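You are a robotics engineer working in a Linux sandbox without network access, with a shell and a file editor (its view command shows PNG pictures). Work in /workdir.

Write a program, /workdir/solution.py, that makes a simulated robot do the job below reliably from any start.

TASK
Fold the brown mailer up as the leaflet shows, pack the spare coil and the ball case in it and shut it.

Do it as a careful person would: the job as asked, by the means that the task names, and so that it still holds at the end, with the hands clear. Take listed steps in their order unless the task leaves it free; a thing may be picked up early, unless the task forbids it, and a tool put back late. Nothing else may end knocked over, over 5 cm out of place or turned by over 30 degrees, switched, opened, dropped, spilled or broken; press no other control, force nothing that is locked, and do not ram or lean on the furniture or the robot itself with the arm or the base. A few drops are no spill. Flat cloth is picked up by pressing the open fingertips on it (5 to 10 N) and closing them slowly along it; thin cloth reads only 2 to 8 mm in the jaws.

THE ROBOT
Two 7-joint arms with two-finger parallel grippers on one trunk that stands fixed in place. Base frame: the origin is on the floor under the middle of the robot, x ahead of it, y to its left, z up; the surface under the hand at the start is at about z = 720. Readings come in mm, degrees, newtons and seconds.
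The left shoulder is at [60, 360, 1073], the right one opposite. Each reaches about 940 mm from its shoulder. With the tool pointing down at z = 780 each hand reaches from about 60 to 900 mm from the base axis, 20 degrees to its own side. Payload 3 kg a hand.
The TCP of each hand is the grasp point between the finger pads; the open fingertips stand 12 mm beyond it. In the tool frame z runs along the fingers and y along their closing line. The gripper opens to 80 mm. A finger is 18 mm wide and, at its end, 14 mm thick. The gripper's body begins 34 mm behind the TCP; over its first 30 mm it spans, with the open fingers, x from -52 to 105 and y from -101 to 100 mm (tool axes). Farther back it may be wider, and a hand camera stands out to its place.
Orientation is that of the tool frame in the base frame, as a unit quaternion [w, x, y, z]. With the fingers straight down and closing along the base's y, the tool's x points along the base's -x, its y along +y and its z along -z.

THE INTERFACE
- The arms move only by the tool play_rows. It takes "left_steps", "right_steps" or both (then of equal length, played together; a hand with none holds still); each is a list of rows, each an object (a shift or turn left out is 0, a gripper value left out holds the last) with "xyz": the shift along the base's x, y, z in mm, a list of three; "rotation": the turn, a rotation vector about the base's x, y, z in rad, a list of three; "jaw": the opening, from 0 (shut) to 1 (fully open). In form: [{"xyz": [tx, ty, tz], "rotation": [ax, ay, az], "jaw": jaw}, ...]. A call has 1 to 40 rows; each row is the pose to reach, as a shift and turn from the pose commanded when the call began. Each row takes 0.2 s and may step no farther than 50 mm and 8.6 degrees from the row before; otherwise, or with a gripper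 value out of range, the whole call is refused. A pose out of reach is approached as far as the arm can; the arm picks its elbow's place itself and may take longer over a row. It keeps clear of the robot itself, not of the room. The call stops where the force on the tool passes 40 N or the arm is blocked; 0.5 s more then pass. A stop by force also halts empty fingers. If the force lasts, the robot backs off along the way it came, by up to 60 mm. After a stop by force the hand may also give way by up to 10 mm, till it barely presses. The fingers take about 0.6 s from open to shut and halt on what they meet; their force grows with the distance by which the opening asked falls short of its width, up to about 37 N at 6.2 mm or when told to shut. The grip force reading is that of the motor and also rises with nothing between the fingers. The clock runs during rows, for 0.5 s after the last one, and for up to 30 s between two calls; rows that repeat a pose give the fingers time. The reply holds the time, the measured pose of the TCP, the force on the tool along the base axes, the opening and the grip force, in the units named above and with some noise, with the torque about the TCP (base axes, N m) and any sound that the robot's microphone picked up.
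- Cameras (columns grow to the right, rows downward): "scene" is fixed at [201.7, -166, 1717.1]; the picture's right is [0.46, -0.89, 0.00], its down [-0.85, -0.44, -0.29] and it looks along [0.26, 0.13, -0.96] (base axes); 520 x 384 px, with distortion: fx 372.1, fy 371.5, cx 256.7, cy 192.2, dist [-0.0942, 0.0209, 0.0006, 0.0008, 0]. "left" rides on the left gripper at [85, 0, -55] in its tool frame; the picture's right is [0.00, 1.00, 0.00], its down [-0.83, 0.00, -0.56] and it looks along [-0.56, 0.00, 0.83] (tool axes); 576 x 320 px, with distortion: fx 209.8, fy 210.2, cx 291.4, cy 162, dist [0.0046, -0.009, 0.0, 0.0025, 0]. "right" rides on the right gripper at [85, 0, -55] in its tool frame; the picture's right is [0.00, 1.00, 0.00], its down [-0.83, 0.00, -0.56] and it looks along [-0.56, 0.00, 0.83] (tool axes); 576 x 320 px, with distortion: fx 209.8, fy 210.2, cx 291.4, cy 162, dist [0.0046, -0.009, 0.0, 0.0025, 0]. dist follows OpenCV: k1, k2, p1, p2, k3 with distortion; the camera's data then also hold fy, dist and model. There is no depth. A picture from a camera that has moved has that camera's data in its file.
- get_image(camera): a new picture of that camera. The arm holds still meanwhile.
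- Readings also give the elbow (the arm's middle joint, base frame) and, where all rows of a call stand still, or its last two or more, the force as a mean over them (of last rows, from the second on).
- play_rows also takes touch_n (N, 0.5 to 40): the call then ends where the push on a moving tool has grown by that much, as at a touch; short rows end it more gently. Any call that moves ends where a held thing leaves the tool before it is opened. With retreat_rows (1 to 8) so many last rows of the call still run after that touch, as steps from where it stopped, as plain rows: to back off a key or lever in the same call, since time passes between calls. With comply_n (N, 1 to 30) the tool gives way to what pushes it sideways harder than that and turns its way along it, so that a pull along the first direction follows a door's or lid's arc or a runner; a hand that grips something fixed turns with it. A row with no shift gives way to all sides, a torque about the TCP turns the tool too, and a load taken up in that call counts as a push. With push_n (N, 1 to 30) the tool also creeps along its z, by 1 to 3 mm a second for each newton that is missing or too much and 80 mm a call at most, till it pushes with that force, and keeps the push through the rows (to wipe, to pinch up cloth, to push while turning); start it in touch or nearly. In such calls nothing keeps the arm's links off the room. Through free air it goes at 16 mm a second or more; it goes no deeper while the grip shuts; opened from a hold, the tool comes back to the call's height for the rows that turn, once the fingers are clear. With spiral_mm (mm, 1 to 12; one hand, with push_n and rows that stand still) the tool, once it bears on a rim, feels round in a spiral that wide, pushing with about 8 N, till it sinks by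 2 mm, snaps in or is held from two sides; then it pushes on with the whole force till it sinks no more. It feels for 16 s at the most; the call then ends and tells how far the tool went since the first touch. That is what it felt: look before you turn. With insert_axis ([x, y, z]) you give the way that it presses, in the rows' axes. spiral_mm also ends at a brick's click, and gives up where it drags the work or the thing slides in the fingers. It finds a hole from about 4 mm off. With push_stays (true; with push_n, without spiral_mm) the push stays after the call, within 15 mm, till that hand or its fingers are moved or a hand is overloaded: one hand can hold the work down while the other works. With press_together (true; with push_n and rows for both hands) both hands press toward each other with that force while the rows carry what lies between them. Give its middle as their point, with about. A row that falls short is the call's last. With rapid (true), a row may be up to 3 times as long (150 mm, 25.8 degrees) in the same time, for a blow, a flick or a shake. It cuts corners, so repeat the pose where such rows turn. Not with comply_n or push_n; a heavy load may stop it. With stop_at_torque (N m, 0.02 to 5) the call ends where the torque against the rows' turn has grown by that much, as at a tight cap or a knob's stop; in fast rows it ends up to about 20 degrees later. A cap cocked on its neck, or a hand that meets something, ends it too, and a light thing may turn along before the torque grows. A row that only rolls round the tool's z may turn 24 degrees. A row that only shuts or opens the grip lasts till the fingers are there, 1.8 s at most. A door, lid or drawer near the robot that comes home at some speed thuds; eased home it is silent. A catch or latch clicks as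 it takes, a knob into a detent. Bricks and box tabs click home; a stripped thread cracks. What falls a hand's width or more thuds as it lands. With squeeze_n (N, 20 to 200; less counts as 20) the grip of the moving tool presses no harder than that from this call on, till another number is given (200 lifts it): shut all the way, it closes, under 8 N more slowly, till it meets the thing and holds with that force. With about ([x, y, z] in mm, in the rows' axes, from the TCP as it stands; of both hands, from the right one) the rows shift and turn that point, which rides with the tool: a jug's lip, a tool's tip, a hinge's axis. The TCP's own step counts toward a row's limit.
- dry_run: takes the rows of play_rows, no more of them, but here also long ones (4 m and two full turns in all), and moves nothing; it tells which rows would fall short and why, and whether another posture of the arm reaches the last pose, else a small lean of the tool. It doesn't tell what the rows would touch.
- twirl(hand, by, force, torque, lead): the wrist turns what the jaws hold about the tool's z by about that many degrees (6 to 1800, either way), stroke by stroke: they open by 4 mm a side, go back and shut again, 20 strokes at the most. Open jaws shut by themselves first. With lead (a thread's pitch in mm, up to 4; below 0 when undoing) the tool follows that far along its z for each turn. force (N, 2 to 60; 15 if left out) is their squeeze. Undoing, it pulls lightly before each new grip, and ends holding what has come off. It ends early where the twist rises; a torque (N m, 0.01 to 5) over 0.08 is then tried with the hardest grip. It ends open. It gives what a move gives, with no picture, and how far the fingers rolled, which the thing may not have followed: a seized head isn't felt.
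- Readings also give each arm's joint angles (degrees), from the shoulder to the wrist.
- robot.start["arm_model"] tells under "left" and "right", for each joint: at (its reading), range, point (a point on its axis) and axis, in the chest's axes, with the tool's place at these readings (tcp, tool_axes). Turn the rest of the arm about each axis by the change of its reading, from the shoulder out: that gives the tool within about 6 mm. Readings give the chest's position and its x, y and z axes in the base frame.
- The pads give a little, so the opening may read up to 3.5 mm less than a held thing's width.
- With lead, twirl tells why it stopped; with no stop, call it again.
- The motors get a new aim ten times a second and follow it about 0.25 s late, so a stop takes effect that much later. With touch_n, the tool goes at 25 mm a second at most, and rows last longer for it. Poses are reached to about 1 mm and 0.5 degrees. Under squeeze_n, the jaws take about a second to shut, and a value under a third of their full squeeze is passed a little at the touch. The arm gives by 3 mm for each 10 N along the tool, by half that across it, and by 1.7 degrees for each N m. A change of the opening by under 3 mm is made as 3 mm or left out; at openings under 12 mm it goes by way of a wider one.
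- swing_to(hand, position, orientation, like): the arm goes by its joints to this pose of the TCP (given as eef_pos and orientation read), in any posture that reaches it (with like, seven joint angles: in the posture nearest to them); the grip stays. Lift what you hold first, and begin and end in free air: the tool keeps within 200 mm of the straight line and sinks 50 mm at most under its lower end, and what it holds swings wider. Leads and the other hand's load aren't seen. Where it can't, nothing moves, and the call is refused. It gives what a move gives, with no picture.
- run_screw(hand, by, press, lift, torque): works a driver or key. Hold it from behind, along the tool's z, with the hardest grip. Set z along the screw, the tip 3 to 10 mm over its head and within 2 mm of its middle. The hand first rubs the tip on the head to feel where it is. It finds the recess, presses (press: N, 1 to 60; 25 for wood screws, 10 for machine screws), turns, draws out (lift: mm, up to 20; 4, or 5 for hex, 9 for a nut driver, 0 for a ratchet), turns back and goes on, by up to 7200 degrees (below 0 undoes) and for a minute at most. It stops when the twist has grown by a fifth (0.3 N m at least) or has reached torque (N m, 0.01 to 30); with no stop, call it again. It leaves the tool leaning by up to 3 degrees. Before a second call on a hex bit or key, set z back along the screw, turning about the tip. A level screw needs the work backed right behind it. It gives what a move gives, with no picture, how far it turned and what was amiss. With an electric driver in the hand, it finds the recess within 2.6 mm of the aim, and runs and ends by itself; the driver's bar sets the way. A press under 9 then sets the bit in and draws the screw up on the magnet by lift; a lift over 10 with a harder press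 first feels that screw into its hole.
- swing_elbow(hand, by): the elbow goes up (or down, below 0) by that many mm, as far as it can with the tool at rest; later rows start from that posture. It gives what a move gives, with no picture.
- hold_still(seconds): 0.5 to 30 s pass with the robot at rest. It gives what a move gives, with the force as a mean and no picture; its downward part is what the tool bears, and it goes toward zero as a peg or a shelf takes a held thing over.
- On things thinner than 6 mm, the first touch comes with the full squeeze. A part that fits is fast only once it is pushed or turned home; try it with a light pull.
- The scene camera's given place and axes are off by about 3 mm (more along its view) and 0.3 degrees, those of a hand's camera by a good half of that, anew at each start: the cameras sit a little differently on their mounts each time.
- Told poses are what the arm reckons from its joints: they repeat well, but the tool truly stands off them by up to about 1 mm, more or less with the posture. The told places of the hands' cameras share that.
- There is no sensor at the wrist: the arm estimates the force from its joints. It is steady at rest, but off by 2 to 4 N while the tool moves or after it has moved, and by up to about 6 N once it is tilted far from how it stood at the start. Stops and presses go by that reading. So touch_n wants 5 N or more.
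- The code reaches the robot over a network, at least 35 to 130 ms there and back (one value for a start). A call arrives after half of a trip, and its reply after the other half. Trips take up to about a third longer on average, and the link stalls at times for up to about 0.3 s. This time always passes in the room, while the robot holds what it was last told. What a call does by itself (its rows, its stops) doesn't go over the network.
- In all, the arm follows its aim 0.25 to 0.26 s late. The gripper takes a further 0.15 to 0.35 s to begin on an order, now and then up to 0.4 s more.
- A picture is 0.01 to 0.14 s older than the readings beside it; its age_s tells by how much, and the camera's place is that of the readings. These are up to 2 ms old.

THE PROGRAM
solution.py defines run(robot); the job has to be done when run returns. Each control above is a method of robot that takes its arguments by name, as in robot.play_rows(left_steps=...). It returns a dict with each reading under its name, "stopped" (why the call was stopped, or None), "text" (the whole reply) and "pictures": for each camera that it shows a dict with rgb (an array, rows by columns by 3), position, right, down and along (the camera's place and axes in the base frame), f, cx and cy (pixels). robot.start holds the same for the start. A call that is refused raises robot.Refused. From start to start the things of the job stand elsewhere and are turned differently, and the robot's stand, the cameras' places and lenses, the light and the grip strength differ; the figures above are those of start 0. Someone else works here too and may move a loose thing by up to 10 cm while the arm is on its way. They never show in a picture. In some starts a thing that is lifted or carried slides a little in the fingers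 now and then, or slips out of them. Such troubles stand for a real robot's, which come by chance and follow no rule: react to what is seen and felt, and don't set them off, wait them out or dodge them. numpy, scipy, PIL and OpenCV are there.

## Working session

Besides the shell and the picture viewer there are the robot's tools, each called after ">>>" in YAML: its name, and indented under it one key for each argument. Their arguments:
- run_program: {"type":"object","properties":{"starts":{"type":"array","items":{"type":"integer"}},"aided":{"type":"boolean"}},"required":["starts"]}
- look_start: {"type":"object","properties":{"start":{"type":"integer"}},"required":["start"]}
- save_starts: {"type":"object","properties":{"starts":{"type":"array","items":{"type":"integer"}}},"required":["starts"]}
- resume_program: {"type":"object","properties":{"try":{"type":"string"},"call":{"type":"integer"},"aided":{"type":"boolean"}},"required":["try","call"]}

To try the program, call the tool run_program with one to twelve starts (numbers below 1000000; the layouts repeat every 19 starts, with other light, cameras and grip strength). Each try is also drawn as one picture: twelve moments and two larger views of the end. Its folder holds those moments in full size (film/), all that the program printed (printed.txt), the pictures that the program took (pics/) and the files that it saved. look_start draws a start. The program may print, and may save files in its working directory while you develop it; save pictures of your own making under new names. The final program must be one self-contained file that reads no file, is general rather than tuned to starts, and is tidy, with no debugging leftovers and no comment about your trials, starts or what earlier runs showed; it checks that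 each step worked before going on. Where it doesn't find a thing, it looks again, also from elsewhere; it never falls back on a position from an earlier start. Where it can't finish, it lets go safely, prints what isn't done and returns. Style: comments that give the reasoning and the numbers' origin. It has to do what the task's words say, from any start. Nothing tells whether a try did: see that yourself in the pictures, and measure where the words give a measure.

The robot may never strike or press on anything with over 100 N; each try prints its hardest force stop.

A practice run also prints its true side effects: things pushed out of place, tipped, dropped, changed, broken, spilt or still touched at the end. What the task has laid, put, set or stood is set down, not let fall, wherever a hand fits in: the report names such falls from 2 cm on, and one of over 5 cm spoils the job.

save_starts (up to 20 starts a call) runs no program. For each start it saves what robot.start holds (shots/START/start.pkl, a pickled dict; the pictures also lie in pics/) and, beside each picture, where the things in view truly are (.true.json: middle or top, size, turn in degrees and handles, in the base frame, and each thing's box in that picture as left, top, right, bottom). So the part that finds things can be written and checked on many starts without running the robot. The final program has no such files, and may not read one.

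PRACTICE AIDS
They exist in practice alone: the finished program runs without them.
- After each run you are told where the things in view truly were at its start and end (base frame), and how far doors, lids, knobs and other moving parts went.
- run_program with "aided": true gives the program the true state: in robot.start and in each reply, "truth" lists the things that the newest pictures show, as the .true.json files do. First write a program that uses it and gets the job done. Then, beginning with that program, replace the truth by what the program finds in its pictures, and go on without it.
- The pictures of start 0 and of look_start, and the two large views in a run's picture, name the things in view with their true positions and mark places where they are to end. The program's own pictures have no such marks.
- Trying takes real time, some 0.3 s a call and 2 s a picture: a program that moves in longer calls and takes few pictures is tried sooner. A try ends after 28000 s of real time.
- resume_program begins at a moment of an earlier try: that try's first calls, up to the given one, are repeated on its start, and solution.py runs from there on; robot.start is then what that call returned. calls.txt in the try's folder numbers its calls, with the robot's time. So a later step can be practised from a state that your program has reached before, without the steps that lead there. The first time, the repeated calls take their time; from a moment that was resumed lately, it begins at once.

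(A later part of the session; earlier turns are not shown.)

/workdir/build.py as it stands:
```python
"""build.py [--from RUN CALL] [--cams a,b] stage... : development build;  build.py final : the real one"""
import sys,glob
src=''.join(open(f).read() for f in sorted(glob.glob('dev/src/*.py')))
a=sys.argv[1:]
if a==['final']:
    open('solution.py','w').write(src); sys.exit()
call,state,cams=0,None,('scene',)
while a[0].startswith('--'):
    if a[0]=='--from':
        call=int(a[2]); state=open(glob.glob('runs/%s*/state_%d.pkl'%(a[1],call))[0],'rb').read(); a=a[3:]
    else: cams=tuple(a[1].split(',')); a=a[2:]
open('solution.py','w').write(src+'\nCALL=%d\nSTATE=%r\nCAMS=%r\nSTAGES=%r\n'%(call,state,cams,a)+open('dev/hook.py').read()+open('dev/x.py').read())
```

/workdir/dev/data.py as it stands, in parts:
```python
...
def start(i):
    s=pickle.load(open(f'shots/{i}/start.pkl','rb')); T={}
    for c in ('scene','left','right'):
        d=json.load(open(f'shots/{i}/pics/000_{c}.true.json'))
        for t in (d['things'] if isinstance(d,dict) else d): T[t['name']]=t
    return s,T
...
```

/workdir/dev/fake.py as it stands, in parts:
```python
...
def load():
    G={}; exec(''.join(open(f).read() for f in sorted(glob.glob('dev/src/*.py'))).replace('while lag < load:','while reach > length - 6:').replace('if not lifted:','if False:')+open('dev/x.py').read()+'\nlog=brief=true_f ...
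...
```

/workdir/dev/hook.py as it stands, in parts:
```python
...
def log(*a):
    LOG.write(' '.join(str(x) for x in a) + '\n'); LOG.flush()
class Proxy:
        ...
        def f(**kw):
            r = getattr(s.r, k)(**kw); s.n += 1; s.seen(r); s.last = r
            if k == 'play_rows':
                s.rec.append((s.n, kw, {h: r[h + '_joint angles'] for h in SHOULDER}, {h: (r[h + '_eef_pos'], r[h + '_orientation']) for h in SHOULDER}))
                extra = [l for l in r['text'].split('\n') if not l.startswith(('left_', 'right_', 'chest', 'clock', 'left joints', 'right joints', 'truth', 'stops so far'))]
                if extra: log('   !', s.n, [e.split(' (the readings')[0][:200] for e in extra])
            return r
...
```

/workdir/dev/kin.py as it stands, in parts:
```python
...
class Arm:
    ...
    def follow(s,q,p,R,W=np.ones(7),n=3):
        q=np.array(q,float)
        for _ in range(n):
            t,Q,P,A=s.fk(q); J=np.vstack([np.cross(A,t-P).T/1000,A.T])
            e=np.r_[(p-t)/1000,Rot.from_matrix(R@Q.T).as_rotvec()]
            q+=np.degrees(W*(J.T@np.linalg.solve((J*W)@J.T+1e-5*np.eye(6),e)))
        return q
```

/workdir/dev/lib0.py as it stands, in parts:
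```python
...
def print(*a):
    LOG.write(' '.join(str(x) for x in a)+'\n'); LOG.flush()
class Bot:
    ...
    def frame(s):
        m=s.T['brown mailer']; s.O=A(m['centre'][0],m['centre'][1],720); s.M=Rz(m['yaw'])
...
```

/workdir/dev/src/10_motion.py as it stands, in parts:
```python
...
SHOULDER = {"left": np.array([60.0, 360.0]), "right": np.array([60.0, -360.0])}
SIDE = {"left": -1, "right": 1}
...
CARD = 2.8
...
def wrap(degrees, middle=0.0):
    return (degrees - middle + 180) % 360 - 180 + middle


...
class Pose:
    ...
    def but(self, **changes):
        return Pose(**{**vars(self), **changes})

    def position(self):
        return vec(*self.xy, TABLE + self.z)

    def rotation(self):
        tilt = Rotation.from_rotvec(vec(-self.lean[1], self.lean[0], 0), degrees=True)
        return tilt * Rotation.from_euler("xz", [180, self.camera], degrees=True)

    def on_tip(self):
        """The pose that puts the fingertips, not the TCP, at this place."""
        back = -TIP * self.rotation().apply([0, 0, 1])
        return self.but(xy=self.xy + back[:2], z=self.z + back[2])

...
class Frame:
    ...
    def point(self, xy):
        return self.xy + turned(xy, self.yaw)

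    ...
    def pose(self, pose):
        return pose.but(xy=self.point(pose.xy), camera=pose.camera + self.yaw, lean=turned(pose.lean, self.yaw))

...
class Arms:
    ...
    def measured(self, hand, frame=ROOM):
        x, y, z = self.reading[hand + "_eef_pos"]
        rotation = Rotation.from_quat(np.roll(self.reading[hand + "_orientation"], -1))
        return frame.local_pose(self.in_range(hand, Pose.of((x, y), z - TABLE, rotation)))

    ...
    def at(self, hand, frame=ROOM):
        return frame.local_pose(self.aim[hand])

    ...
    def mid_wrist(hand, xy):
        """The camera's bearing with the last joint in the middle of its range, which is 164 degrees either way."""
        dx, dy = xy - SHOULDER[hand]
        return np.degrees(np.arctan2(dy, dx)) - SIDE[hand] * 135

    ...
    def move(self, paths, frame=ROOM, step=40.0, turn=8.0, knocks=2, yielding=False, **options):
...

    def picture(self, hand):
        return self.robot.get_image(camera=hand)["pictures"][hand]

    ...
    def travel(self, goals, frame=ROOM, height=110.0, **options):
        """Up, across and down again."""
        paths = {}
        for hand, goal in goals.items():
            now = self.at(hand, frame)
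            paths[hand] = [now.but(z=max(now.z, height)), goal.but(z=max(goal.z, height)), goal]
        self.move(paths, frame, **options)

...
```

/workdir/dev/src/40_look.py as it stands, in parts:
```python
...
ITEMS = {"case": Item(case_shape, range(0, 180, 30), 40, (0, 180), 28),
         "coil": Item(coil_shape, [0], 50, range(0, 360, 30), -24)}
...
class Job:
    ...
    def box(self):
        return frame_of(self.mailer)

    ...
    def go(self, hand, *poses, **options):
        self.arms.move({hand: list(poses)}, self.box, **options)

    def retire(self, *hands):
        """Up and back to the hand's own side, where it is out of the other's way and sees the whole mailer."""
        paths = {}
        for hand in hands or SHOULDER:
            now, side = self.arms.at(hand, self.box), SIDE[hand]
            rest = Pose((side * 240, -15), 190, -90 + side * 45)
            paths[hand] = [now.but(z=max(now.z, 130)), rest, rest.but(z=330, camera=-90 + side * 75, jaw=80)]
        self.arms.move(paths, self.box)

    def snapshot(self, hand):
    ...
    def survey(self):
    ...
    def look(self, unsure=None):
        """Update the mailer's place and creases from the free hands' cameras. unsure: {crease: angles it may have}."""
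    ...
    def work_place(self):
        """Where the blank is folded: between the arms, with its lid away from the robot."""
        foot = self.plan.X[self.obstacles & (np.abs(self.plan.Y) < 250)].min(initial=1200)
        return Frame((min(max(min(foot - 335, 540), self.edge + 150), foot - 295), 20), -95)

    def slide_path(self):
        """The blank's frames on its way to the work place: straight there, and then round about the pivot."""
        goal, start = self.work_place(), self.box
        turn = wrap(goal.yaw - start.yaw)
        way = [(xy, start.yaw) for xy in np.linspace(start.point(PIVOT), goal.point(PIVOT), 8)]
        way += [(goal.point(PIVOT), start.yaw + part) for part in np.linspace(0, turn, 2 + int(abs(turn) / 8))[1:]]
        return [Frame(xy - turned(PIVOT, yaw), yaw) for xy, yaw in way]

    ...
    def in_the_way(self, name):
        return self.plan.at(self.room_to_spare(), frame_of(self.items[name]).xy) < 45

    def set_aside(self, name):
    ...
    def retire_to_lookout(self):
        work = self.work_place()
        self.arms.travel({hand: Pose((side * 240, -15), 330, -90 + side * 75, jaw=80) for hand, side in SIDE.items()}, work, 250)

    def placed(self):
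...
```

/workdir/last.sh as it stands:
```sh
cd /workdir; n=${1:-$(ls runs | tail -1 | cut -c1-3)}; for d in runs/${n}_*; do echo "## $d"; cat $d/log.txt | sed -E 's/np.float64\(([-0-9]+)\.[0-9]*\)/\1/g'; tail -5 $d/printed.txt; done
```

```bash
cd /workdir && cat > /tmp/j.py <<'E'
import sys,pickle,numpy as np; sys.path.insert(0,'dev'); from kin import *
np.set_printoptions(precision=0,suppress=True,linewidth=200)
run,st=sys.argv[1],sys.argv[2]
rec=pickle.load(open(f'runs/{run}/rec.pkl','rb')); s=pickle.load(open(f'shots/{st}/start.pkl','rb')); h='right'; A=Arm(s,h)
print(A.lim.T)
q=np.array(s[h+'_joint angles']); p,R=np.array(s[h+'_eef_pos']),Rot.from_quat(np.roll(s[h+'_orientation'],-1)).as_matrix()
for n,kw,J,P in rec:
    if h+'_steps' in kw:
        qq=q.copy()
        for r in kw[h+'_steps']: qq=A.follow(qq,p+r['xyz'],Rot.from_rotvec(r['rotation']).as_matrix()@R)
        print(n,np.array(P[h][0]),'real',np.array(J[h]),A.fk(J[h])[2][3],'model',qq,A.fk(qq)[2][3])
    q=np.array(J[h]); p,R=np.array(P[h][0]),Rot.from_quat(np.roll(P[h][1],-1)).as_matrix()
E
python3 /tmp/j.py 062_start4 4;  python3 /tmp/j.py 062_start17 17; ls runs | tr '\n' ' ' | cut -c1-1500
```

```text
[[-164.  -99. -164.    6. -164.  -33. -209.]
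 [ 164.   99.  164.  174.  164.  179.  119.]]
1 [ 480. -230. 1050.] real [ 22. -14.   0. 137. -15.  64. -60.] [  63. -358. 1400.] model [ 22. -14.   0. 137. -15.  64. -60.] [  64. -358. 1400.]
4 [ 660. -330. 1050.] real [ 13.  11.  -7. 108. -15.  64. -76.] [ 201. -337. 1367.] model [ 14.  11.  -8. 108. -15.  64. -77.] [ 200. -337. 1367.]
7 [ 461. -236.  860.] real [  19.    4.   -2.  150.    9.   30. -142.] [ 161. -329. 1382.] model [  19.    4.   -2.  150.    9.   31. -141.] [ 162. -329. 1382.]
9 [ 457. -238.  766.] real [ 28.  21. -10. 153.  -6.   1.  44.] [ 235. -284. 1338.] model [ 27.  21. -10. 153.  -7.   1.  45.] [ 237. -285. 1337.]
10 [ 457. -238.  738.] real [ 27.  27.  -9. 151.  -5.  -3.  44.] [ 259. -274. 1318.] model [ 27.  27.  -9. 151.  -5.  -3.  44.] [ 258. -273. 1318.]
11 [ 457. -238.  738.] real [ 27.  27.  -9. 151.  -5.  -3.  44.] [ 259. -274. 1318.] model [ 27.  27.  -9. 151.  -5.  -3.  44.] [ 258. -273. 1318.]
12 [ 439. -320.  738.] real [ 15.  26.  -9. 157.  -9.  -8.  36.] [ 266. -319. 1323.] model [ 15.  26. -10. 157. -10.  -8.  36.] [ 266. -318. 1323.]
13 [ 439. -320.  738.] real [ 15.  26.  -9. 157.  -9.  -8.  36.] [ 266. -319. 1323.] model [ 15.  26.  -9. 157.  -9.  -8.  36.] [ 266. -318. 1323.]
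14 [ 439. -320.  860.] real [ 17.  -3. -12. 163. -12.  14.  35.] [ 129. -357. 1392.] model [ 18.  -3. -13. 163. -12.  15.  36.] [ 128. -358. 1392.]
15 [ 414. -218. 1050.] real [ 42. -30. -19. 150. -11.  59. -39.] [  12. -438. 1386.] model [ 42. -30. -19. 150. -11.  59. -39.] [  13. -440. 1386.]
16 [ 414. -218. 1050.] real [ 42. -30. -19. 150. -11.  59. -39.] [  12. -438. 1387.] model [ 41. -30. -19. 150. -11.  59. -39.] [  12. -438. 1387.]
24 [ 414. -218. 1050.] real [ 41. -30. -19. 150. -11.  59. -39.] [  12. -438. 1386.] model [ 41. -30. -19. 150. -11.  59. -39.] [  12. -438. 1386.]
[[-164.  -99. -164.    6. -164.  -33. -209.]
 [ 164.   99.  164.  174.  164.  179.  119.]]
1 [ 480. -230. 1050.] real [ 28. -14.  -5. 137. -17.  64. -59.] [  66. -365. 1400.] model [ 29. -14.  -6. 137. -17.  64. -59.] [  67. -366. 1400.]
4 [ 660. -330. 1050.] real [ 19.  11. -13. 108. -14.  63. -77.] [ 199. -332. 1367.] model [ 20.  11. -14. 108. -13.  63. -77.] [ 199. -331. 1367.]
15 [ 349. -218. 1050.] real [ 29. -41.  -3. 159.  -2.  62. -42.] [ -63. -433. 1366.] model [ 28. -41.  -2. 159.  -1.  61. -43.] [ -66. -429. 1366.]
16 [ 349. -218. 1050.] real [ 29. -41.  -3. 159.  -2.  62. -42.] [ -63. -433. 1367.] model [ 29. -41.  -3. 159.  -2.  62. -42.] [ -64. -434. 1366.]
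22 [ 349. -218. 1050.] real [ 29. -41.  -3. 159.  -2.  62. -42.] [ -63. -433. 1366.] model [ 29. -41.  -3. 159.  -2.  62. -42.] [ -63. -433. 1367.]
24 [ 349. -218. 1050.] real [ 29. -41.  -3. 159.  -2.  62. -42.] [ -63. -433. 1366.] model [ 29. -41.  -3. 159.  -2.  62. -42.] [ -63. -433. 1367.]
002_start0 003_start0 004_start0 005_start0 006_start0 007_start5 008_start5 009_start5 010_start9 011_start9 012_start2 013_start2 014_start2 015_start2 016_start2 017_start2 018_start2 019_start2 020_start2 021_start5 022_start5 023_start5 024_start5 025_start5 026_start7 027_start7 028_start7 029_start7 030_start7 031_start7 032_start7 033_start7 034_start7 035_start7 036_start7 037_start7 038_start7 039_start7 040_start7 041_start7 042_start7 043_start7 044_start7 045_start7 046_start7 047_start7 048_start7 049_start7 050_start7 051_start7 052_start7 053_start7 054_start7 055_start7 056_start7 057_start7 058_start7 059_start0 059_start1 059_start10 059_start11 059_start2 059_start3 059_start4 059_start5 059_start6 059_start7 059_start8 059_start9 060_start12 060_start13 060_start14 060_start15 060_start16 060_start17 060_start18 061_start17 061_start4 062_start17 062_start4 
```

View /workdir/runs/062_start4/film.png

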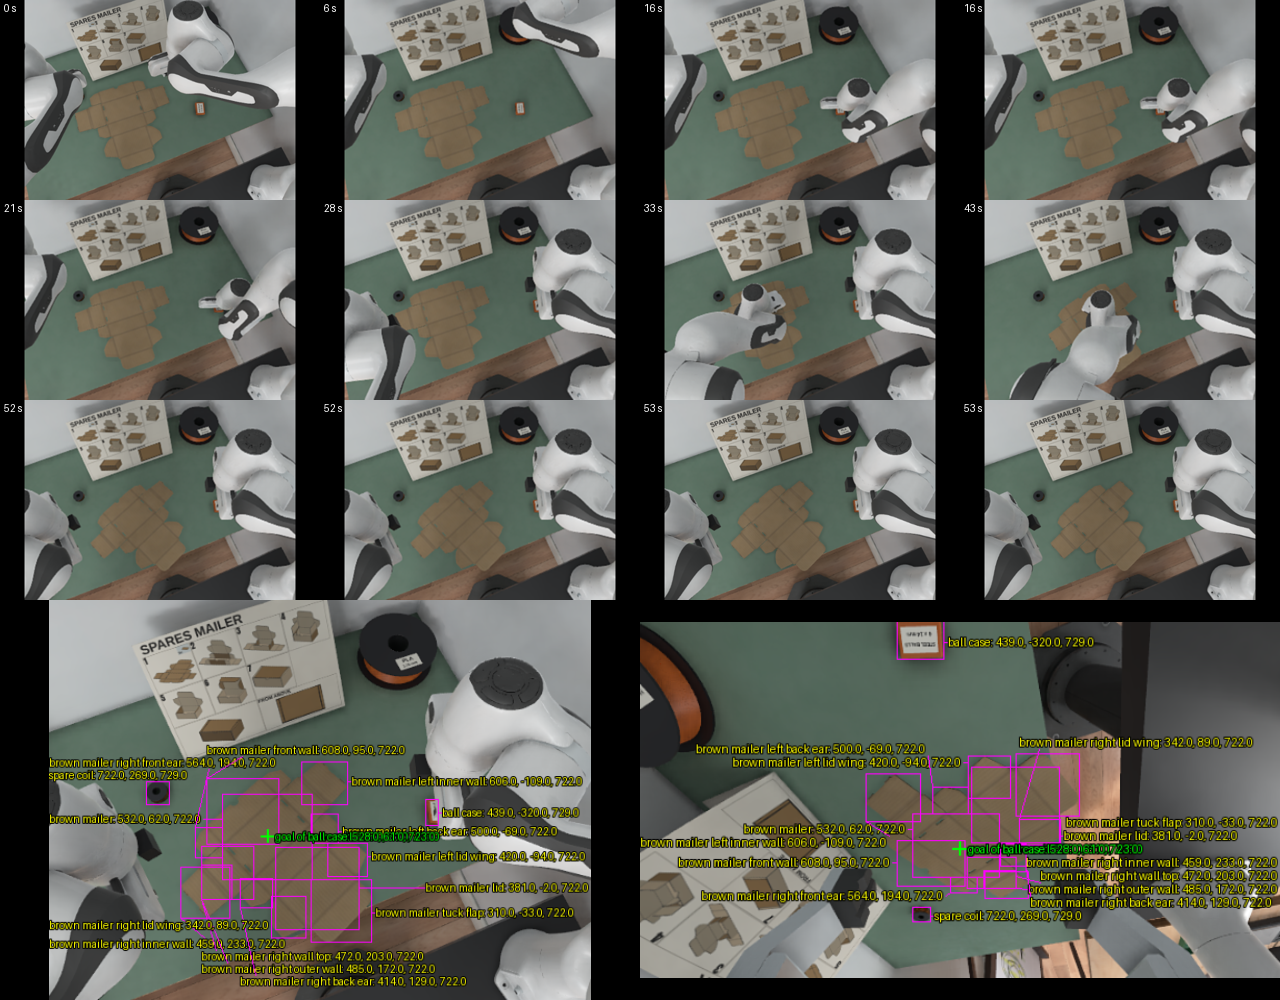

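```bash
cd /workdir && python3 - <<'E'
import re
p='dev/src/40_look.py'; s=open(p).read()
s=s.replace('''            paths[hand] = [now.but(z=max(now.z, 130)), rest, rest.but(z=330, camera=-90 + side * 75, jaw=80)]
        self.arms.move(paths, self.box)
''','''            paths[hand] = [now.but(z=max(now.z, 130)), rest, self.lookout(hand, self.box)]
        self.arms.move(paths, self.box)

    @staticmethod
    def lookout(hand, frame):
        # Nearer to the robot than 520 the elbows would swing back and out, the right one against the wall.
        return Pose((SIDE[hand] * 240, max(520 - frame.xy[0], -15)), 330, -90 + SIDE[hand] * 75, jaw=80)
''')
s=s.replace('''        self.arms.travel({hand: Pose((side * 240, -15), 330, -90 + side * 75, jaw=80) for hand, side in SIDE.items()}, work, 250)
''','''        self.arms.travel({hand: self.lookout(hand, work) for hand in SIDE}, work, 250)
''')
open(p,'w').write(s)
E
cat > dev/x.py <<'E'
def brief(job, h, tag=''):
    a, b = job.arms.measured(h), job.arms.at(h); r = job.arms.reading; F = np.array(r[h + '_wrist_force'])
    log(job.arms.robot.n, 't=%.0f' % r['clock'], tag, 'cmd', np.r_[b.xy, b.z], 'is', np.r_[a.xy, a.z], 'F', F, 'w', r[h + '_gripper_width'], np.array(r[h + '_joint angles']).round(), np.array(r[h + '_elbow']).round())
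def prep0(job):
    job.survey(); w = job.work_place(); log('edge', job.edge, 'work', w.xy, job.mailer, job.items)
    for name in ITEMS:
        if job.in_the_way(name): job.set_aside(name); log('aside', job.items[name])
    job.retire_to_lookout(); job.look(); brief(job, 'right')
def stroke(job, depth=3, step=15, turn=5, most=100, opening=64, **options):
    A = job.arms
    path = [f for f in job.slide_path() if abs(f.yaw - job.box.yaw) <= most]
    site = max(((s * 119, 0) for s in (-1, 1)), key=lambda xy: np.mean([f.point(xy)[1] for f in path]))
    middle = (path[0].yaw + path[-1].yaw) / 2
    camera = min((0, 180), key=lambda a: abs(wrap(a + middle - A.mid_wrist('left', path[-1].point(site)))))
    press = Pose(site, CARD - depth, camera, jaw=opening).on_tip()
    A.travel({'left': job.box.pose(press.but(z=press.z + 12)), 'right': Pose((520, -330), 330, -110)})
    job.go('left', press, step=3); brief(job, 'left', 'pressed')
    for part in (path[:8], path[8:]):
        if part:
            A.move({'left': [f.pose(press) for f in part]}, step=step, turn=turn, **options); brief(job, 'left', 'moved')
    A.move({'left': [path[-1].pose(press.but(z=press.z + 12))]}, step=4); brief(job, 'left', 'up')
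    job.mailer.update(x=path[-1].xy[0], y=path[-1].xy[1], yaw=wrap(path[-1].yaw))
    job.retire_to_lookout(); log('wanted', job.mailer); job.look()
def reset(job, h='right', q3=0):
    A = job.arms; a = A.aim[h]; q = list(A.reading[h + '_joint angles']); brief(job, h, 'before')
    d = a.xy - SHOULDER[h]; q[0] = float(np.degrees(np.arctan2(d[1], d[0])) - q3); q[2] = q3; q[4] = 0
    A.reading = A.robot.swing_to(hand=h, position=a.position().tolist(), orientation=np.roll(a.rotation().as_quat(), 1).tolist(), like=q)
    brief(job, h, 'after'); log(A.reading['text'][:300])
E
python3 build.py 'prep0(job)' 'reset(job)' 'stroke(job)' 'job.placed() or stroke(job)' && python3 dev/smoke.py
```

```text
   ! 1 ['']
   ! 4 ['']
6 t=9 survey 0.94 1.00 [1.0, 1.0]:  || 
edge 300 work [470.  20.] {'x': np.float64(592.836698718467), 'y': np.float64(97.83916574866949), 'yaw': np.float64(87.90436449935719)} {'case': {'x': 455.0, 'y': -235.0, 'yaw': 150.0}, 'coil': {'x': 
   ! 7 ['']
8 ITEM case 1.00 0.73 (457 -237 149) None
   ! 9 ['']
   ! 10 ['']
   ! 11 ['']
11 t=13 held 40.0:  || l(234 -59 330) e(0 0 0) F(0 0 0) w80 | r(-340 122 18) e(0 0 0) F(0 0 0) w40 | 
   ! 12 ['']
   ! 13 ['']
   ! 14 ['']
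   ! 15 ['']
aside {'x': np.float64(460.0), 'y': np.float64(-320.0), 'yaw': np.float64(149.0299882350136)}
   ! 16 ['']
18 t=22 LOOK 1.01 (590 99 88)
Traceback (most recent call last):
  File "<string>", line 1059, in run
  File "<string>", line 1, in <module>
  File "<string>", line 1079, in prep0
  File "<string>", line 1074, in brief
KeyError: 'right_elbow'
```

>>> run_program:
  starts: [4,17]
  aided: true

```text
start 4: the program ran to its end; ended at 76 s after 45 calls; force stops 5, the hardest at 40 N; side effects: none; picture: runs/063_start4/film.png
truly, at the start (base frame, mm): brown mailer middle [593.0, 95.0, 721.0], turned 88.0 degrees; spare coil middle [722.0, 269.0, 729.0], turned 142.0 degrees; brown mailer inside top [589.0, 96.0, 723.0], turned 88.0 degrees; ball case middle [458.0, -235.0, 729.0], turned -19.0 degrees; brown mailer right wall top middle [599.0, 248.0, 721.0], turned to 0.0 degrees (shut 90.0, open 0.0); brown mailer right inner wall middle [601.0, 281.0, 721.0], turned to 0.0 degrees (shut 90.0, open 0.0); brown mailer right outer wall middle [598.0, 214.0, 721.0], turned to -0.0 degrees (shut 90.0, open 0.0); brown mailer left inner wall middle [586.0, -91.0, 721.0], turned to 0.0 degrees (shut 90.0, open 0.0); brown mailer left wall top middle [587.0, -57.0, 721.0], turned to 0.0 degrees (shut 90.0, open 0.0); brown mailer right back ear middle [516.0, 206.0, 721.0], turned to 0.0 degrees (shut 90.0, open 0.0); brown mailer right front ear middle [679.0, 200.0, 721.0], turned to -0.0 degrees (shut 90.0, open 0.0); brown mailer left outer wall middle [589.0, -24.0, 721.0], turned to -0.0 degrees (shut 90.0, open 0.0); brown mailer left back ear middle [507.0, -9.0, 721.0], turned to 0.0 degrees (shut 90.0, open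 0.0); brown mailer left front ear middle [671.0, -16.0, 721.0], turned to -0.0 degrees (shut 90.0, open 0.0); brown mailer right lid wing middle [433.0, 201.0, 721.0], turned to 0.0 degrees (shut 90.0, open 0.0); brown mailer back wall middle [510.0, 99.0, 721.0], turned to -0.0 degrees (shut 90.0, open 0.0)
truly, at the end (base frame, mm): brown mailer middle [488.0, 16.0, 721.0], turned -172.0 degrees; spare coil middle [722.0, 269.0, 729.0], turned 142.0 degrees; brown mailer inside top [489.0, 12.0, 723.0], turned -172.0 degrees; ball case middle [438.0, -319.0, 729.0], turned -19.0 degrees; brown mailer tuck flap middle [521.0, -224.0, 722.0], turned to 0.0 degrees (shut 90.0, open 0.0); brown mailer lid middle [511.0, -147.0, 722.0], turned to 0.0 degrees (shut 90.0, open 0.0); brown mailer right lid wing middle [412.0, -161.0, 722.0], turned to 0.2 degrees (shut 90.0, open 0.0); brown mailer left lid wing middle [609.0, -134.0, 722.0], turned to 0.1 degrees (shut 90.0, open 0.0); brown mailer left front ear middle [584.0, 111.0, 722.0], turned to 0.0 degrees (shut 90.0, open 0.0); brown mailer back wall middle [500.0, -67.0, 721.0], turned to -0.0 degrees (shut 90.0, open 0.0); brown mailer front wall middle [477.0, 98.0, 722.0], turned to 0.1 degrees (shut 90.0, open 0.0); brown mailer right back ear middle [392.0, -80.0, 722.0], turned to 0.0 degrees (shut 90.0, open 0.0); brown mailer left back ear middle [606.0, -51.0, 722.0], turned to 0.1 degrees (shut 90.0, open 0.0); brown mailer left outer wall middle [606.0, 32.0, 722.0], turned to 0.0 degrees (shut 90.0, open 0.0); brown mailer left wall top middle [640.0, 36.0, 722.0], turned to 0.0 degrees (shut 90.0, open 0.0); brown mailer right front ear middle [370.0, 82.0, 722.0], turned to 0.2 degrees (shut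 90.0, open 0.0)
truly, parts that move: brown mailer right wall top turns from 90 (shut) to 0 (open) degrees: 0 at the start, 0 to 0.7 on the way, 0.7 at the end; brown mailer right inner wall turns from 90 (shut) to 0 (open) degrees: 0 at the start, 0 to 0.1 on the way, 0 at the end; brown mailer right outer wall turns from 90 (shut) to 0 (open) degrees: -0 at the start, -0 to -0 on the way, 0 at the end; brown mailer left inner wall turns from 90 (shut) to 0 (open) degrees: 0 at the start, 0 to 0 on the way, 0 at the end; brown mailer left wall top turns from 90 (shut) to 0 (open) degrees: 0 at the start, 0 to 0 on the way, 0 at the end; brown mailer right back ear turns from 90 (shut) to 0 (open) degrees: 0 at the start, 0 to 0.1 on the way, 0 at the end; brown mailer right front ear turns from 90 (shut) to 0 (open) degrees: -0 at the start, -0 to 0.2 on the way, 0.2 at the end; brown mailer left outer wall turns from 90 (shut) to 0 (open) degrees: -0 at the start, -0 to -0 on the way, 0 at the end

start 17: the program ran to its end; ended at 34 s after 29 calls; force stops 3, the hardest at 40 N; side effects: spares left side is still touched; picture: runs/063_start17/film.png
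truly, at the start (base frame, mm): brown mailer middle [377.0, 141.0, 721.0], turned -85.0 degrees; spare coil middle [579.0, 300.0, 729.0], turned -76.0 degrees; brown mailer inside top [381.0, 141.0, 723.0], turned -85.0 degrees; ball case middle [642.0, -284.0, 729.0], turned 172.0 degrees; brown mailer left lid wing middle [531.0, 255.0, 721.0], turned to 0.0 degrees (shut 90.0, open 0.0); brown mailer left back ear middle [448.0, 256.0, 721.0], turned to 0.0 degrees (shut 90.0, open 0.0); brown mailer lid middle [541.0, 157.0, 721.0], turned to -0.0 degrees (shut 90.0, open 0.0); brown mailer back wall middle [460.0, 149.0, 721.0], turned to -0.0 degrees (shut 90.0, open 0.0); brown mailer left outer wall middle [366.0, 259.0, 721.0], turned to -0.0 degrees (shut 90.0, open 0.0); brown mailer left wall top middle [362.0, 293.0, 721.0], turned to 0.0 degrees (shut 90.0, open 0.0); brown mailer left inner wall middle [359.0, 326.0, 721.0], turned to 0.0 degrees (shut 90.0, open 0.0); brown mailer tuck flap middle [618.0, 164.0, 721.0], turned to -0.0 degrees (shut 90.0, open 0.0); brown mailer left front ear middle [285.0, 241.0, 721.0], turned to -0.0 degrees (shut 90.0, open 0.0); brown mailer right lid wing middle [550.0, 58.0, 721.0], turned to 0.0 degrees (shut 90.0, open 0.0); brown mailer right back ear middle [468.0, 41.0, 721.0], turned to 0.0 degrees (shut 90.0, open 0.0); brown mailer right inner wall middle [395.0, -44.0, 721.0], turned to 0.0 degrees (shut 90.0, open 0.0)
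truly, at the end (base frame, mm): brown mailer middle [384.0, 102.0, 722.0], turned -82.0 degrees; spare coil middle [470.0, 366.0, 729.0], turned -75.0 degrees; brown mailer inside top [388.0, 103.0, 723.0], turned -82.0 degrees; ball case middle [642.0, -284.0, 729.0], turned 172.0 degrees; brown mailer left outer wall middle [368.0, 220.0, 721.0], turned to 0.0 degrees (shut 90.0, open 0.0); brown mailer left wall top middle [363.0, 253.0, 722.0], turned to 0.9 degrees (shut 90.0, open 0.0); brown mailer left front ear middle [288.0, 198.0, 722.0], turned to 0.5 degrees (shut 90.0, open 0.0); brown mailer left back ear middle [450.0, 220.0, 722.0], turned to 0.5 degrees (shut 90.0, open 0.0); brown mailer left inner wall middle [359.0, 286.0, 722.0], turned to -0.0 degrees (shut 90.0, open 0.0); brown mailer front wall middle [302.0, 91.0, 722.0], turned to 0.3 degrees (shut 90.0, open 0.0); brown mailer back wall middle [466.0, 113.0, 722.0], turned to 0.0 degrees (shut 90.0, open 0.0); brown mailer left lid wing middle [533.0, 223.0, 722.0], turned to 0.5 degrees (shut 90.0, open 0.0); brown mailer lid middle [547.0, 124.0, 722.0], turned to 0.0 degrees (shut 90.0, open 0.0); brown mailer right outer wall middle [400.0, -16.0, 722.0], turned to -0.0 degrees (shut 90.0, open 0.0); brown mailer right front ear middle [318.0, -16.0, 722.0], turned to -0.0 degrees (shut 90.0, open 0.0); brown mailer right back ear middle [479.0, 6.0, 722.0], turned to 0.0 degrees (shut 90.0, open 0.0)
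truly, parts that move: brown mailer left lid wing turns from 90 (shut) to 0 (open) degrees: 0 at the start, 0 to 0.5 on the way, 0.5 at the end; brown mailer left back ear turns from 90 (shut) to 0 (open) degrees: 0 at the start, 0 to 0.5 on the way, 0.5 at the end; brown mailer lid turns from 90 (shut) to 0 (open) degrees: -0 at the start, -0 to 0.1 on the way, 0 at the end; brown mailer back wall turns from 90 (shut) to 0 (open) degrees: -0 at the start, -0 to -0 on the way, 0 at the end; brown mailer left outer wall turns from 90 (shut) to 0 (open) degrees: -0 at the start, -0 to -0 on the way, 0 at the end; brown mailer left wall top turns from 90 (shut) to 0 (open) degrees: 0 at the start, 0 to 1.3 on the way, 0.9 at the end; brown mailer left inner wall turns from 90 (shut) to 0 (open) degrees: 0 at the start, 0 to 0 on the way, -0 at the end; brown mailer tuck flap turns from 90 (shut) to 0 (open) degrees: -0 at the start, -0 to -0 on the way, -0 at the end
```

```bash
cd /workdir && ./last.sh
```

```text
## runs/063_start17
6 t=6 survey 0.81 1.03 [0.99, 0.78]:  || 
edge 250 work [385.  20.] {'x': 375, 'y': 139, 'yaw': 275} {'case': {'x': 640.0, 'y': -280.0, 'yaw': 150.0}, 'coil': {'x': 575.0, 'y': 300.0, 'yaw': 0.0}}
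8 ITEM coil 0.85 0.89 (577 298 -1) err(2.0 2.1 -75)
11 t=14 held 49.2:  || l(-139 215 18) e(0 0 0) F(1 1 0) w49 | r(496 237 330) e(0 0 0) F(1 1 0) w80 | 
aside {'x': 470, 'y': 365, 'yaw': -0}
18 t=22 LOOK 1.00 (377 141 276) err(-0.4 0.2 -0.6)
18 t=22  cmd [ 498.6 -230.9  330. ] is [ 498.2 -230.7  329.8] F [-0.3 -0.8 -1.2] w 80.0 [ 24. -14.  -7. 138.  -2.  57. -52.] [  66. -368. 1399.]
== call 18 after prep0(job)
18 t=22 before cmd [ 498.6 -230.9  330. ] is [ 498.2 -230.7  329.8] F [-0.3 -0.8 -1.2] w 80.0 [ 24. -14.  -7. 138.  -2.  57. -52.] [  66. -368. 1399.]
19 t=24 after cmd [ 498.6 -230.9  330. ] is [ 498.1 -230.5  329.8] F [-0.7  0.2 -1.2] w 80.0 [ 20. -14.  -4. 138.  -1.  57. -53.] [  64. -364. 1400.]
clock: 23.8
left_eef_pos: [539.6, 247.8, 1049.7]
left_orientation: [-0.002, 0.641, 0.767, 0.0]
left_wrist_force: [0.8, 0.6, -0.2]
left_torque: [0.01, 0.05, 0.14]
left_gripper_width: 80.0
left_finger_force: 0.0
left_joint angles: [-2.4, -8.1, 15.2, 130.9, 2.4, 57.2, -68.4]
left_elbow: [95.0, 340.0, 1
== call 19 after reset(job)
21 t=28 pressed cmd [365.3 259.   11.8] is [365.6 259.5  15. ] F [-2.6 -1.  10.9] w 64.0 [ 19.  23.  -6. 163. -24.  -7. -47.] [ 251.  305. 1332.]
   ! 22 ['stopped in row 4 (left hand): the force on the tool passed its limit at 40 N']
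   ! 24 ['stopped in row 5 (left hand): the force on the tool passed its limit at 40 N']
   ! 26 ['stopped in row 5 (left hand): the force on the tool passed its limit at 40 N']
TROUBLE stopped in row 5 (left hand): the force on the tool passed its limit at 40 N (the readings are from after the stop); the commanded pose is now the measured one
29 t=34 trouble: box(39 3 2)  || l(-52 -1 15) e(0 0 0) F(2 1 1) w64 | r(482 96 330) e(0 0 0) F(0 0 -2) w80 | 
## runs/063_start4
6 t=6 survey 0.92 1.01 [1.0, 0.86]:  || 
edge 300 work [450.  20.] {'x': 593, 'y': 92, 'yaw': 87} {'case': {'x': 460.0, 'y': -235.0, 'yaw': 150.0}, 'coil': {'x': 725.0, 'y': 265.0, 'yaw': 0.0}}
8 ITEM case 0.93 0.84 (459 -239 161) err(-1.2 3.7 0)
11 t=19 held 39.7:  || l(240 -56 330) e(0 0 0) F(-2 1 2) w80 | r(-337 121 18) e(-1 0 0) F(0 0 2) w40 | 
aside {'x': 440, 'y': -320, 'yaw': 160}
18 t=29 LOOK 1.00 (595 93 88) err(2.1 1.8 0.4)
18 t=29  cmd [ 498.8 -225.2  330. ] is [ 498.3 -225.3  329.7] F [-2.  -0.8 -1. ] w 79.7 [ 37. -15. -19. 137.  -6.  57. -48.] [  72. -384. 1398.]
== call 18 after prep0(job)
18 t=29 before cmd [ 498.8 -225.2  330. ] is [ 498.3 -225.3  329.7] F [-2.  -0.8 -1. ] w 79.7 [ 37. -15. -19. 137.  -6.  57. -48.] [  72. -384. 1398.]
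19 t=31 after cmd [ 498.8 -225.2  330. ] is [ 498.7 -225.8  329.8] F [-0.2 -0.7  0.5] w 79.7 [ 18. -14.  -1. 137.  -0.  56. -53.] [  65. -360. 1400.]
clock: 30.6
left_eef_pos: [540.4, 252.8, 1049.7]
left_orientation: [-0.001, 0.643, 0.766, 0.001]
left_wrist_force: [-0.8, -1.1, 0.4]
left_torque: [0.15, -0.21, 0.01]
left_gripper_width: 80.0
left_finger_force: 0.0
left_joint angles: [9.5, -8.0, 3.0, 131.1, 0.3, 57.0, -67.8]
left_elbow: [96.2, 349.9,
== call 19 after reset(job)
21 t=34 pressed cmd [599.8 211.7  11.8] is [599.6 211.9  15.4] F [-5.4 -0.7 12.2] w 64.0 [ 11.  38.   3. 122.  -6.  21. -73.] [ 313.  304. 1272.]
   ! 22 ['stopped in row 8 (left hand): the force on the tool passed its limit at 40 N']
   ! 24 ['stopped in row 2 (left hand): the force on the tool passed its limit at 40 N']
26 t=40 moved cmd [544.8 133.1  11.8] is [546.4 134.2  15.6] F [-1.4  2.3  9.2] w 64.0 [ 21.  36.   3. 126.  -6.  18. -63.] [ 293.  267. 1282.]
   ! 27 ['stopped in row 19 (left hand): the force on the tool passed its limit at 40 N']
29 t=47 moved cmd [375.7  60.8  11.8] is [376.3  61.2  15.3] F [ 0.9  3.9 11.7] w 64.0 [ 58.  29.  -9. 144.  29.   8.  22.] [ 188.  177. 1311.]
30 t=48 up cmd [375.7  60.8  23.8] is [375.2  61.4  23.9] F [-0.8  0.5  0.4] w 64.0 [ 59.  27. -10. 145.  29.   9.  22.] [ 183.  182. 1317.]
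wanted {'x': 494, 'y': 61, 'yaw': -179.85701664671467}
33 t=53 LOOK 0.15 (437 72 -188) err(-53.2 14.9 -32.2)
33 t=53 LOOK 1.01 (488 48 -220) err(1.6 -1.2 0.1)
== call 33 after stroke(job)
35 t=60 pressed cmd [397.5 124.8  11.8] is [396.8 124.9  15. ] F [-1.9  1.4 10.5] w 64.0 [ 145.  -51. -126.  141.  -86.   39. -128.] [ 324.  462. 1236.]
36 t=62 moved cmd [432.9 127.2  11.8] is [431.8 127.   15.2] F [-6.8 -2.1 12.7] w 64.0 [ 145.  -53. -126.  137.  -83.   41. -134.] [ 328.  467. 1227.]
   ! 37 ['stopped in row 12 (left hand): the force on the tool passed its limit at 40 N']
   ! 39 ['stopped in row 4 (left hand): the force on the tool passed its limit at 40 N']
41 t=70 moved cmd [388.1 -53.2  11.8] is [387.6 -52.8  15.1] F [-2.   6.3 12.5] w 64.0 [ 163.  -73. -115.  121.  -88.   60.  -26.] [ 381.  378. 1130.]
42 t=71 up cmd [388.1 -53.2  23.8] is [388.  -53.3  24.3] F [-1.8 -1.3 -0.5] w 64.0 [ 163.  -73. -114.  122.  -87.   61.  -26.] [ 380.  380. 1135.]
wanted {'x': 458, 'y': 42, 'yaw': -126.28322152254052}
45 t=75 LOOK 0.17 (431 -10 -138) err(-59.4 18.5 -33.5)
45 t=75 LOOK 1.02 (489 14 -172) err(0.3 -1.7 0.5)
== call 45 after job.placed() or stroke(job)
```

```bash
cd /workdir && cat > dev/joints.py <<'E'
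"""joints.py RUN START HAND FROM TO [v]: recorded joints against the min-norm model"""
import sys,pickle,numpy as np; sys.path.insert(0,'dev'); from kin import *
np.set_printoptions(precision=0,suppress=True,linewidth=200)
run,st,h,a,b=sys.argv[1:6]
rec=pickle.load(open(f'runs/{run}_start{st}/rec.pkl','rb')); s=pickle.load(open(f'shots/{int(st)%19}/start.pkl','rb')); A=Arm(s,h)
q=np.array(s[h+'_joint angles']); p,R=np.array(s[h+'_eef_pos']),Rot.from_quat(np.roll(s[h+'_orientation'],-1)).as_matrix()
for n,kw,J,P in rec:
    if h+'_steps' in kw and int(a)<=n<=int(b):
        qq=q.copy()
        for r in kw[h+'_steps']:
            qq=A.follow(qq,p+r['xyz'],Rot.from_rotvec(r['rotation']).as_matrix()@R)
            if len(sys.argv)>6: print('    ',p+r['xyz'],qq)
        print(n,np.array(P[h][0]),'real',np.array(J[h]),A.fk(J[h])[2][3],'model',qq,A.fk(qq)[2][3])
    q=np.array(J[h]); p,R=np.array(P[h][0]),Rot.from_quat(np.roll(P[h][1],-1)).as_matrix()
E
python3 dev/joints.py 063 4 left 29 45;  python3 dev/joints.py 063 4 left 34 34 v
```

```text
29 [376.  61. 735.] real [ 58.  29.  -9. 144.  29.   8.  22.] [ 189.  177. 1311.] model [ 58.  29.  -8. 144.  30.   8.  21.] [ 191.  175. 1309.]
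30 [375.  61. 744.] real [ 59.  27. -10. 145.  29.   9.  22.] [ 183.  181. 1317.] model [ 60.  27. -11. 145.  28.  10.  23.] [ 181.  183. 1319.]
31 [ 540.  253. 1050.] real [ 76. -17. -60. 131. -17.  59. -55.] [ 117.  428. 1388.] model [ 81. -20. -65. 130. -21.  60. -52.] [ 123.  448. 1381.]
34 [397. 125. 743.] real [ 149.  -44. -129.  142.  -80.   34. -131.] [ 314.  436. 1264.] model [ 163.  -35. -141.  143.  -70.   23. -134.] [ 300.  379. 1294.]
35 [397. 125. 735.] real [ 145.  -51. -126.  141.  -86.   39. -128.] [ 324.  462. 1236.] model [ 151.  -46. -131.  141.  -82.   34. -129.] [ 322.  433. 1254.]
36 [432. 127. 735.] real [ 145.  -53. -126.  137.  -83.   41. -134.] [ 328.  467. 1227.] model [ 145.  -52. -126.  137.  -83.   41. -134.] [ 328.  465. 1228.]
37 [378.  67. 735.] real [ 151.  -57. -122.  138.  -87.   45.  -84.] [ 346.  438. 1210.] model [ 172.  -59. -126.  122.  -76.   46.  -28.] [ 362.  333. 1194.]
39 [373.  49. 735.] real [ 152.  -60. -120.  136.  -88.   48.  -75.] [ 354.  435. 1195.] model [ 170.  -63. -123.  121.  -80.   50.  -27.] [ 370.  346. 1175.]
41 [388. -53. 735.] real [ 163.  -73. -115.  121.  -88.   60.  -26.] [ 381.  378. 1130.] model [ 168.  -66. -120.  121.  -83.   53.  -27.] [ 374.  355. 1162.]
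42 [388. -53. 744.] real [ 163.  -73. -114.  122.  -87.   61.  -26.] [ 380.  380. 1135.] model [ 163.  -72. -114.  122.  -87.   61.  -26.] [ 380.  381. 1137.]
43 [ 540.  253. 1050.] real [106. -63. -73. 126. -59.  87. -25.] [ 210.  599. 1238.] model [105. -62. -73. 126. -58.  86. -26.] [ 208.  597. 1242.]
     [ 540.  253. 1050.] [ 75. -17. -60. 131. -17.  59. -55.]
     [ 532.  246. 1037.] [ 77. -17. -61. 133. -18.  57. -60.]
     [ 524.  239. 1025.] [ 78. -18. -62. 135. -19.  55. -66.]
     [ 516.  232. 1013.] [ 80. -18. -63. 137. -20.  54. -72.]
     [ 508.  225. 1001.] [ 82. -19. -64. 138. -21.  52. -78.]
     [501. 218. 988.] [ 84. -19. -65. 140. -22.  50. -84.]
     [493. 211. 976.] [ 86. -19. -67. 142. -23.  48. -90.]
     [485. 203. 964.] [ 89. -19. -69. 143. -24.  46. -96.]
     [477. 196. 952.] [  91.  -18.  -71.  145.  -25.   44. -102.]
     [469. 189. 940.] [  94.  -18.  -74.  146.  -26.   42. -109.]
     [461. 182. 927.] [  98.  -17.  -76.  147.  -26.   40. -115.]
     [453. 175. 915.] [ 102.  -17.  -80.  148.  -27.   38. -121.]
     [445. 168. 903.] [ 107.  -16.  -84.  149.  -28.   36. -127.]
     [437. 161. 891.] [ 113.  -15.  -89.  150.  -29.   34. -133.]
     [429. 154. 878.] [ 120.  -16.  -95.  151.  -31.   32. -138.]
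     [421. 146. 866.] [ 126.  -17. -101.  151.  -34.   30. -142.]
     [413. 139. 854.] [ 132.  -18. -107.  151.  -39.   29. -145.]
     [405. 132. 842.] [ 137.  -21. -111.  151.  -43.   29. -148.]
     [397. 125. 830.] [ 141.  -23. -115.  150.  -49.   28. -151.]
     [397. 125. 801.] [ 151.  -26. -126.  149.  -56.   26. -145.]
     [397. 125. 772.] [ 158.  -31. -134.  146.  -63.   24. -140.]
     [397. 125. 743.] [ 163.  -35. -141.  143.  -70.   23. -134.]
34 [397. 125. 743.] real [ 149.  -44. -129.  142.  -80.   34. -131.] [ 314.  436. 1264.] model [ 163.  -35. -141.  143.  -70.   23. -134.] [ 300.  379. 1294.]
```

```bash
cd /workdir && python3 - <<'E'
p='dev/src/10_motion.py'; s=open(p).read()
s=s.replace('''    def picture(self, hand):''','''    def straighten(self, hand):
        """Rows let the elbow drift aside, in the end against the wall, so swing it back to the top of its circle."""
        if abs(self.reading[hand + "_joint angles"][2]) > 6:
            pose = self.aim[hand]
            dx, dy = pose.xy - SHOULDER[hand]
            upright = [SIDE[hand] * np.degrees(np.arctan2(dy, dx)), -10, 0, 135, 0, 57, -55]
            self.reading = self.robot.swing_to(hand=hand, position=pose.position().tolist(), like=list(map(float, upright)),
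                                               orientation=np.roll(pose.rotation().as_quat(), 1).tolist())

    def picture(self, hand):''')
open(p,'w').write(s)
p='dev/src/40_look.py'; s=open(p).read()
s=s.replace('''        self.arms.move(paths, self.box)

    @staticmethod''','''        self.arms.move(paths, self.box)
        for hand in paths:
            self.arms.straighten(hand)

    @staticmethod''')
s=s.replace('''for hand in SIDE}, work, 250)
''','''for hand in SIDE}, work, 250)
        for hand in SIDE:
            self.arms.straighten(hand)
''')
open(p,'w').write(s)
E
python3 build.py --from 063_start4 19 'stroke(job, depth=2.5, step=5, turn=3)' 'job.placed() or stroke(job, depth=1.5, step=7, turn=3)'
```

```text
(no output)
```

>>> resume_program:
  try: "063_start4"
  call: 19
  aided: true

```text
start 4: the program ran to its end; ended at 59 s after 13 calls; force stops 0; side effects: none; picture: runs/064_start4/film.png
truly, at the start (base frame, mm): brown mailer middle [593.0, 95.0, 721.0], turned 88.0 degrees; spare coil middle [722.0, 269.0, 729.0], turned 142.0 degrees; brown mailer inside top [589.0, 96.0, 723.0], turned 88.0 degrees; ball case middle [458.0, -235.0, 729.0], turned -19.0 degrees; brown mailer right wall top middle [599.0, 248.0, 721.0], turned to 0.0 degrees (shut 90.0, open 0.0); brown mailer right inner wall middle [601.0, 281.0, 721.0], turned to 0.0 degrees (shut 90.0, open 0.0); brown mailer right outer wall middle [598.0, 214.0, 721.0], turned to -0.0 degrees (shut 90.0, open 0.0); brown mailer left inner wall middle [586.0, -91.0, 721.0], turned to 0.0 degrees (shut 90.0, open 0.0); brown mailer left wall top middle [587.0, -57.0, 721.0], turned to 0.0 degrees (shut 90.0, open 0.0); brown mailer right back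 ear middle [516.0, 206.0, 721.0], turned to 0.0 degrees (shut 90.0, open 0.0); brown mailer right front ear middle [679.0, 200.0, 721.0], turned to -0.0 degrees (shut 90.0, open 0.0); brown mailer left outer wall middle [589.0, -24.0, 721.0], turned to -0.0 degrees (shut 90.0, open 0.0); brown mailer left back ear middle [507.0, -9.0, 721.0], turned to 0.0 degrees (shut 90.0, open 0.0); brown mailer left front ear middle [671.0, -16.0, 721.0], turned to -0.0 degrees (shut 90.0, open 0.0); brown mailer right lid wing middle [433.0, 201.0, 721.0], turned to 0.0 degrees (shut 90.0, open 0.0); brown mailer back wall middle [510.0, 99.0, 721.0], turned to -0.0 degrees (shut 90.0, open 0.0)
truly, at the end (base frame, mm): brown mailer middle [498.0, 67.0, 722.0], turned 142.0 degrees; spare coil middle [722.0, 269.0, 729.0], turned 142.0 degrees; brown mailer inside top [495.0, 64.0, 723.0], turned 142.0 degrees; ball case middle [438.0, -319.0, 729.0], turned -19.0 degrees; brown mailer right front ear middle [463.0, 198.0, 722.0], turned to 0.1 degrees (shut 90.0, open 0.0); brown mailer left lid wing middle [474.0, -124.0, 722.0], turned to 0.1 degrees (shut 90.0, open 0.0); brown mailer front wall middle [549.0, 132.0, 722.0], turned to 0.1 degrees (shut 90.0, open 0.0); brown mailer left back ear middle [532.0, -64.0, 722.0], turned to 0.0 degrees (shut 90.0, open 0.0); brown mailer right outer wall middle [404.0, 140.0, 722.0], turned to 0.0 degrees (shut 90.0, open 0.0); brown mailer tuck flap middle [348.0, -123.0, 722.0], turned to -0.0 degrees (shut 90.0, open 0.0); brown mailer right wall top middle [378.0, 161.0, 722.0], turned to 0.3 degrees (shut 90.0, open 0.0); brown mailer lid middle [396.0, -62.0, 722.0], turned to 0.0 degrees (shut 90.0, open 0.0); brown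 mailer right inner wall middle [352.0, 182.0, 722.0], turned to -0.0 degrees (shut 90.0, open 0.0); brown mailer left front ear middle [633.0, 64.0, 722.0], turned to 0.0 degrees (shut 90.0, open 0.0); brown mailer left inner wall middle [644.0, -48.0, 722.0], turned to 0.0 degrees (shut 90.0, open 0.0); brown mailer left wall top middle [618.0, -28.0, 722.0], turned to 0.0 degrees (shut 90.0, open 0.0)
truly, parts that move: brown mailer right wall top turns from 90 (shut) to 0 (open) degrees: 0 at the start, 0 to 0.3 on the way, 0.3 at the end; brown mailer right inner wall turns from 90 (shut) to 0 (open) degrees: 0 at the start, 0 to 0 on the way, -0 at the end; brown mailer right outer wall turns from 90 (shut) to 0 (open) degrees: -0 at the start, -0 to -0 on the way, 0 at the end; brown mailer left inner wall turns from 90 (shut) to 0 (open) degrees: 0 at the start, 0 to 0 on the way, 0 at the end; brown mailer left wall top turns from 90 (shut) to 0 (open) degrees: 0 at the start, 0 to 0 on the way, 0 at the end; brown mailer right back ear turns from 90 (shut) to 0 (open) degrees: 0 at the start, 0 to 0.1 on the way, 0 at the end; brown mailer right front ear turns from 90 (shut) to 0 (open) degrees: -0 at the start, -0 to 0.1 on the way, 0.1 at the end; brown mailer left outer wall turns from 90 (shut) to 0 (open) degrees: -0 at the start, -0 to -0 on the way, 0 at the end
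```

```bash
cd /workdir && ./last.sh
```

```text
## runs/064_start4
21 t=34 pressed cmd [599.8 211.7  12.3] is [599.6 211.5  15.5] F [-3.8 -1.   9.7] w 64.0 [ 12.  38.   3. 122.  -6.  21. -73.] [ 313.  304. 1272.]
22 t=40 moved cmd [544.8 133.1  12.3] is [544.4 133.   15.3] F [-1.7  2.9  9.7] w 64.0 [ 22.  36.   2. 127.  -4.  18. -64.] [ 291.  262. 1282.]
24 t=50 moved cmd [375.7  60.8  12.3] is [375.8  61.7  15.4] F [ 1.6  3.1 12.8] w 64.0 [ 59.  29. -10. 144.  31.   9.  20.] [ 187.  176. 1311.]
25 t=52 up cmd [375.7  60.8  24.3] is [374.6  61.   24.1] F [-1.  -1.8  0.4] w 64.0 [ 60.  27. -11. 145.  30.  10.  21.] [ 180.  180. 1317.]
wanted {'x': 494, 'y': 61, 'yaw': -179.85701664671467}
29 t=58 LOOK 0.11 (440 91 -195) err(-62.4 8.8 -23.3)
29 t=58 LOOK 0.16 (434 88 -199) err(-67.8 -0.9 -19.1)
TROUBLE the mailer does not look as it should
32 t=58 trouble: box(-3 -6 -38)  || l(-47 -192 330) e(0 0 0) F(-1 1 1) w80 | r(-3 286 330) e(1 0 0) F(1 0 1) w80 | 
```

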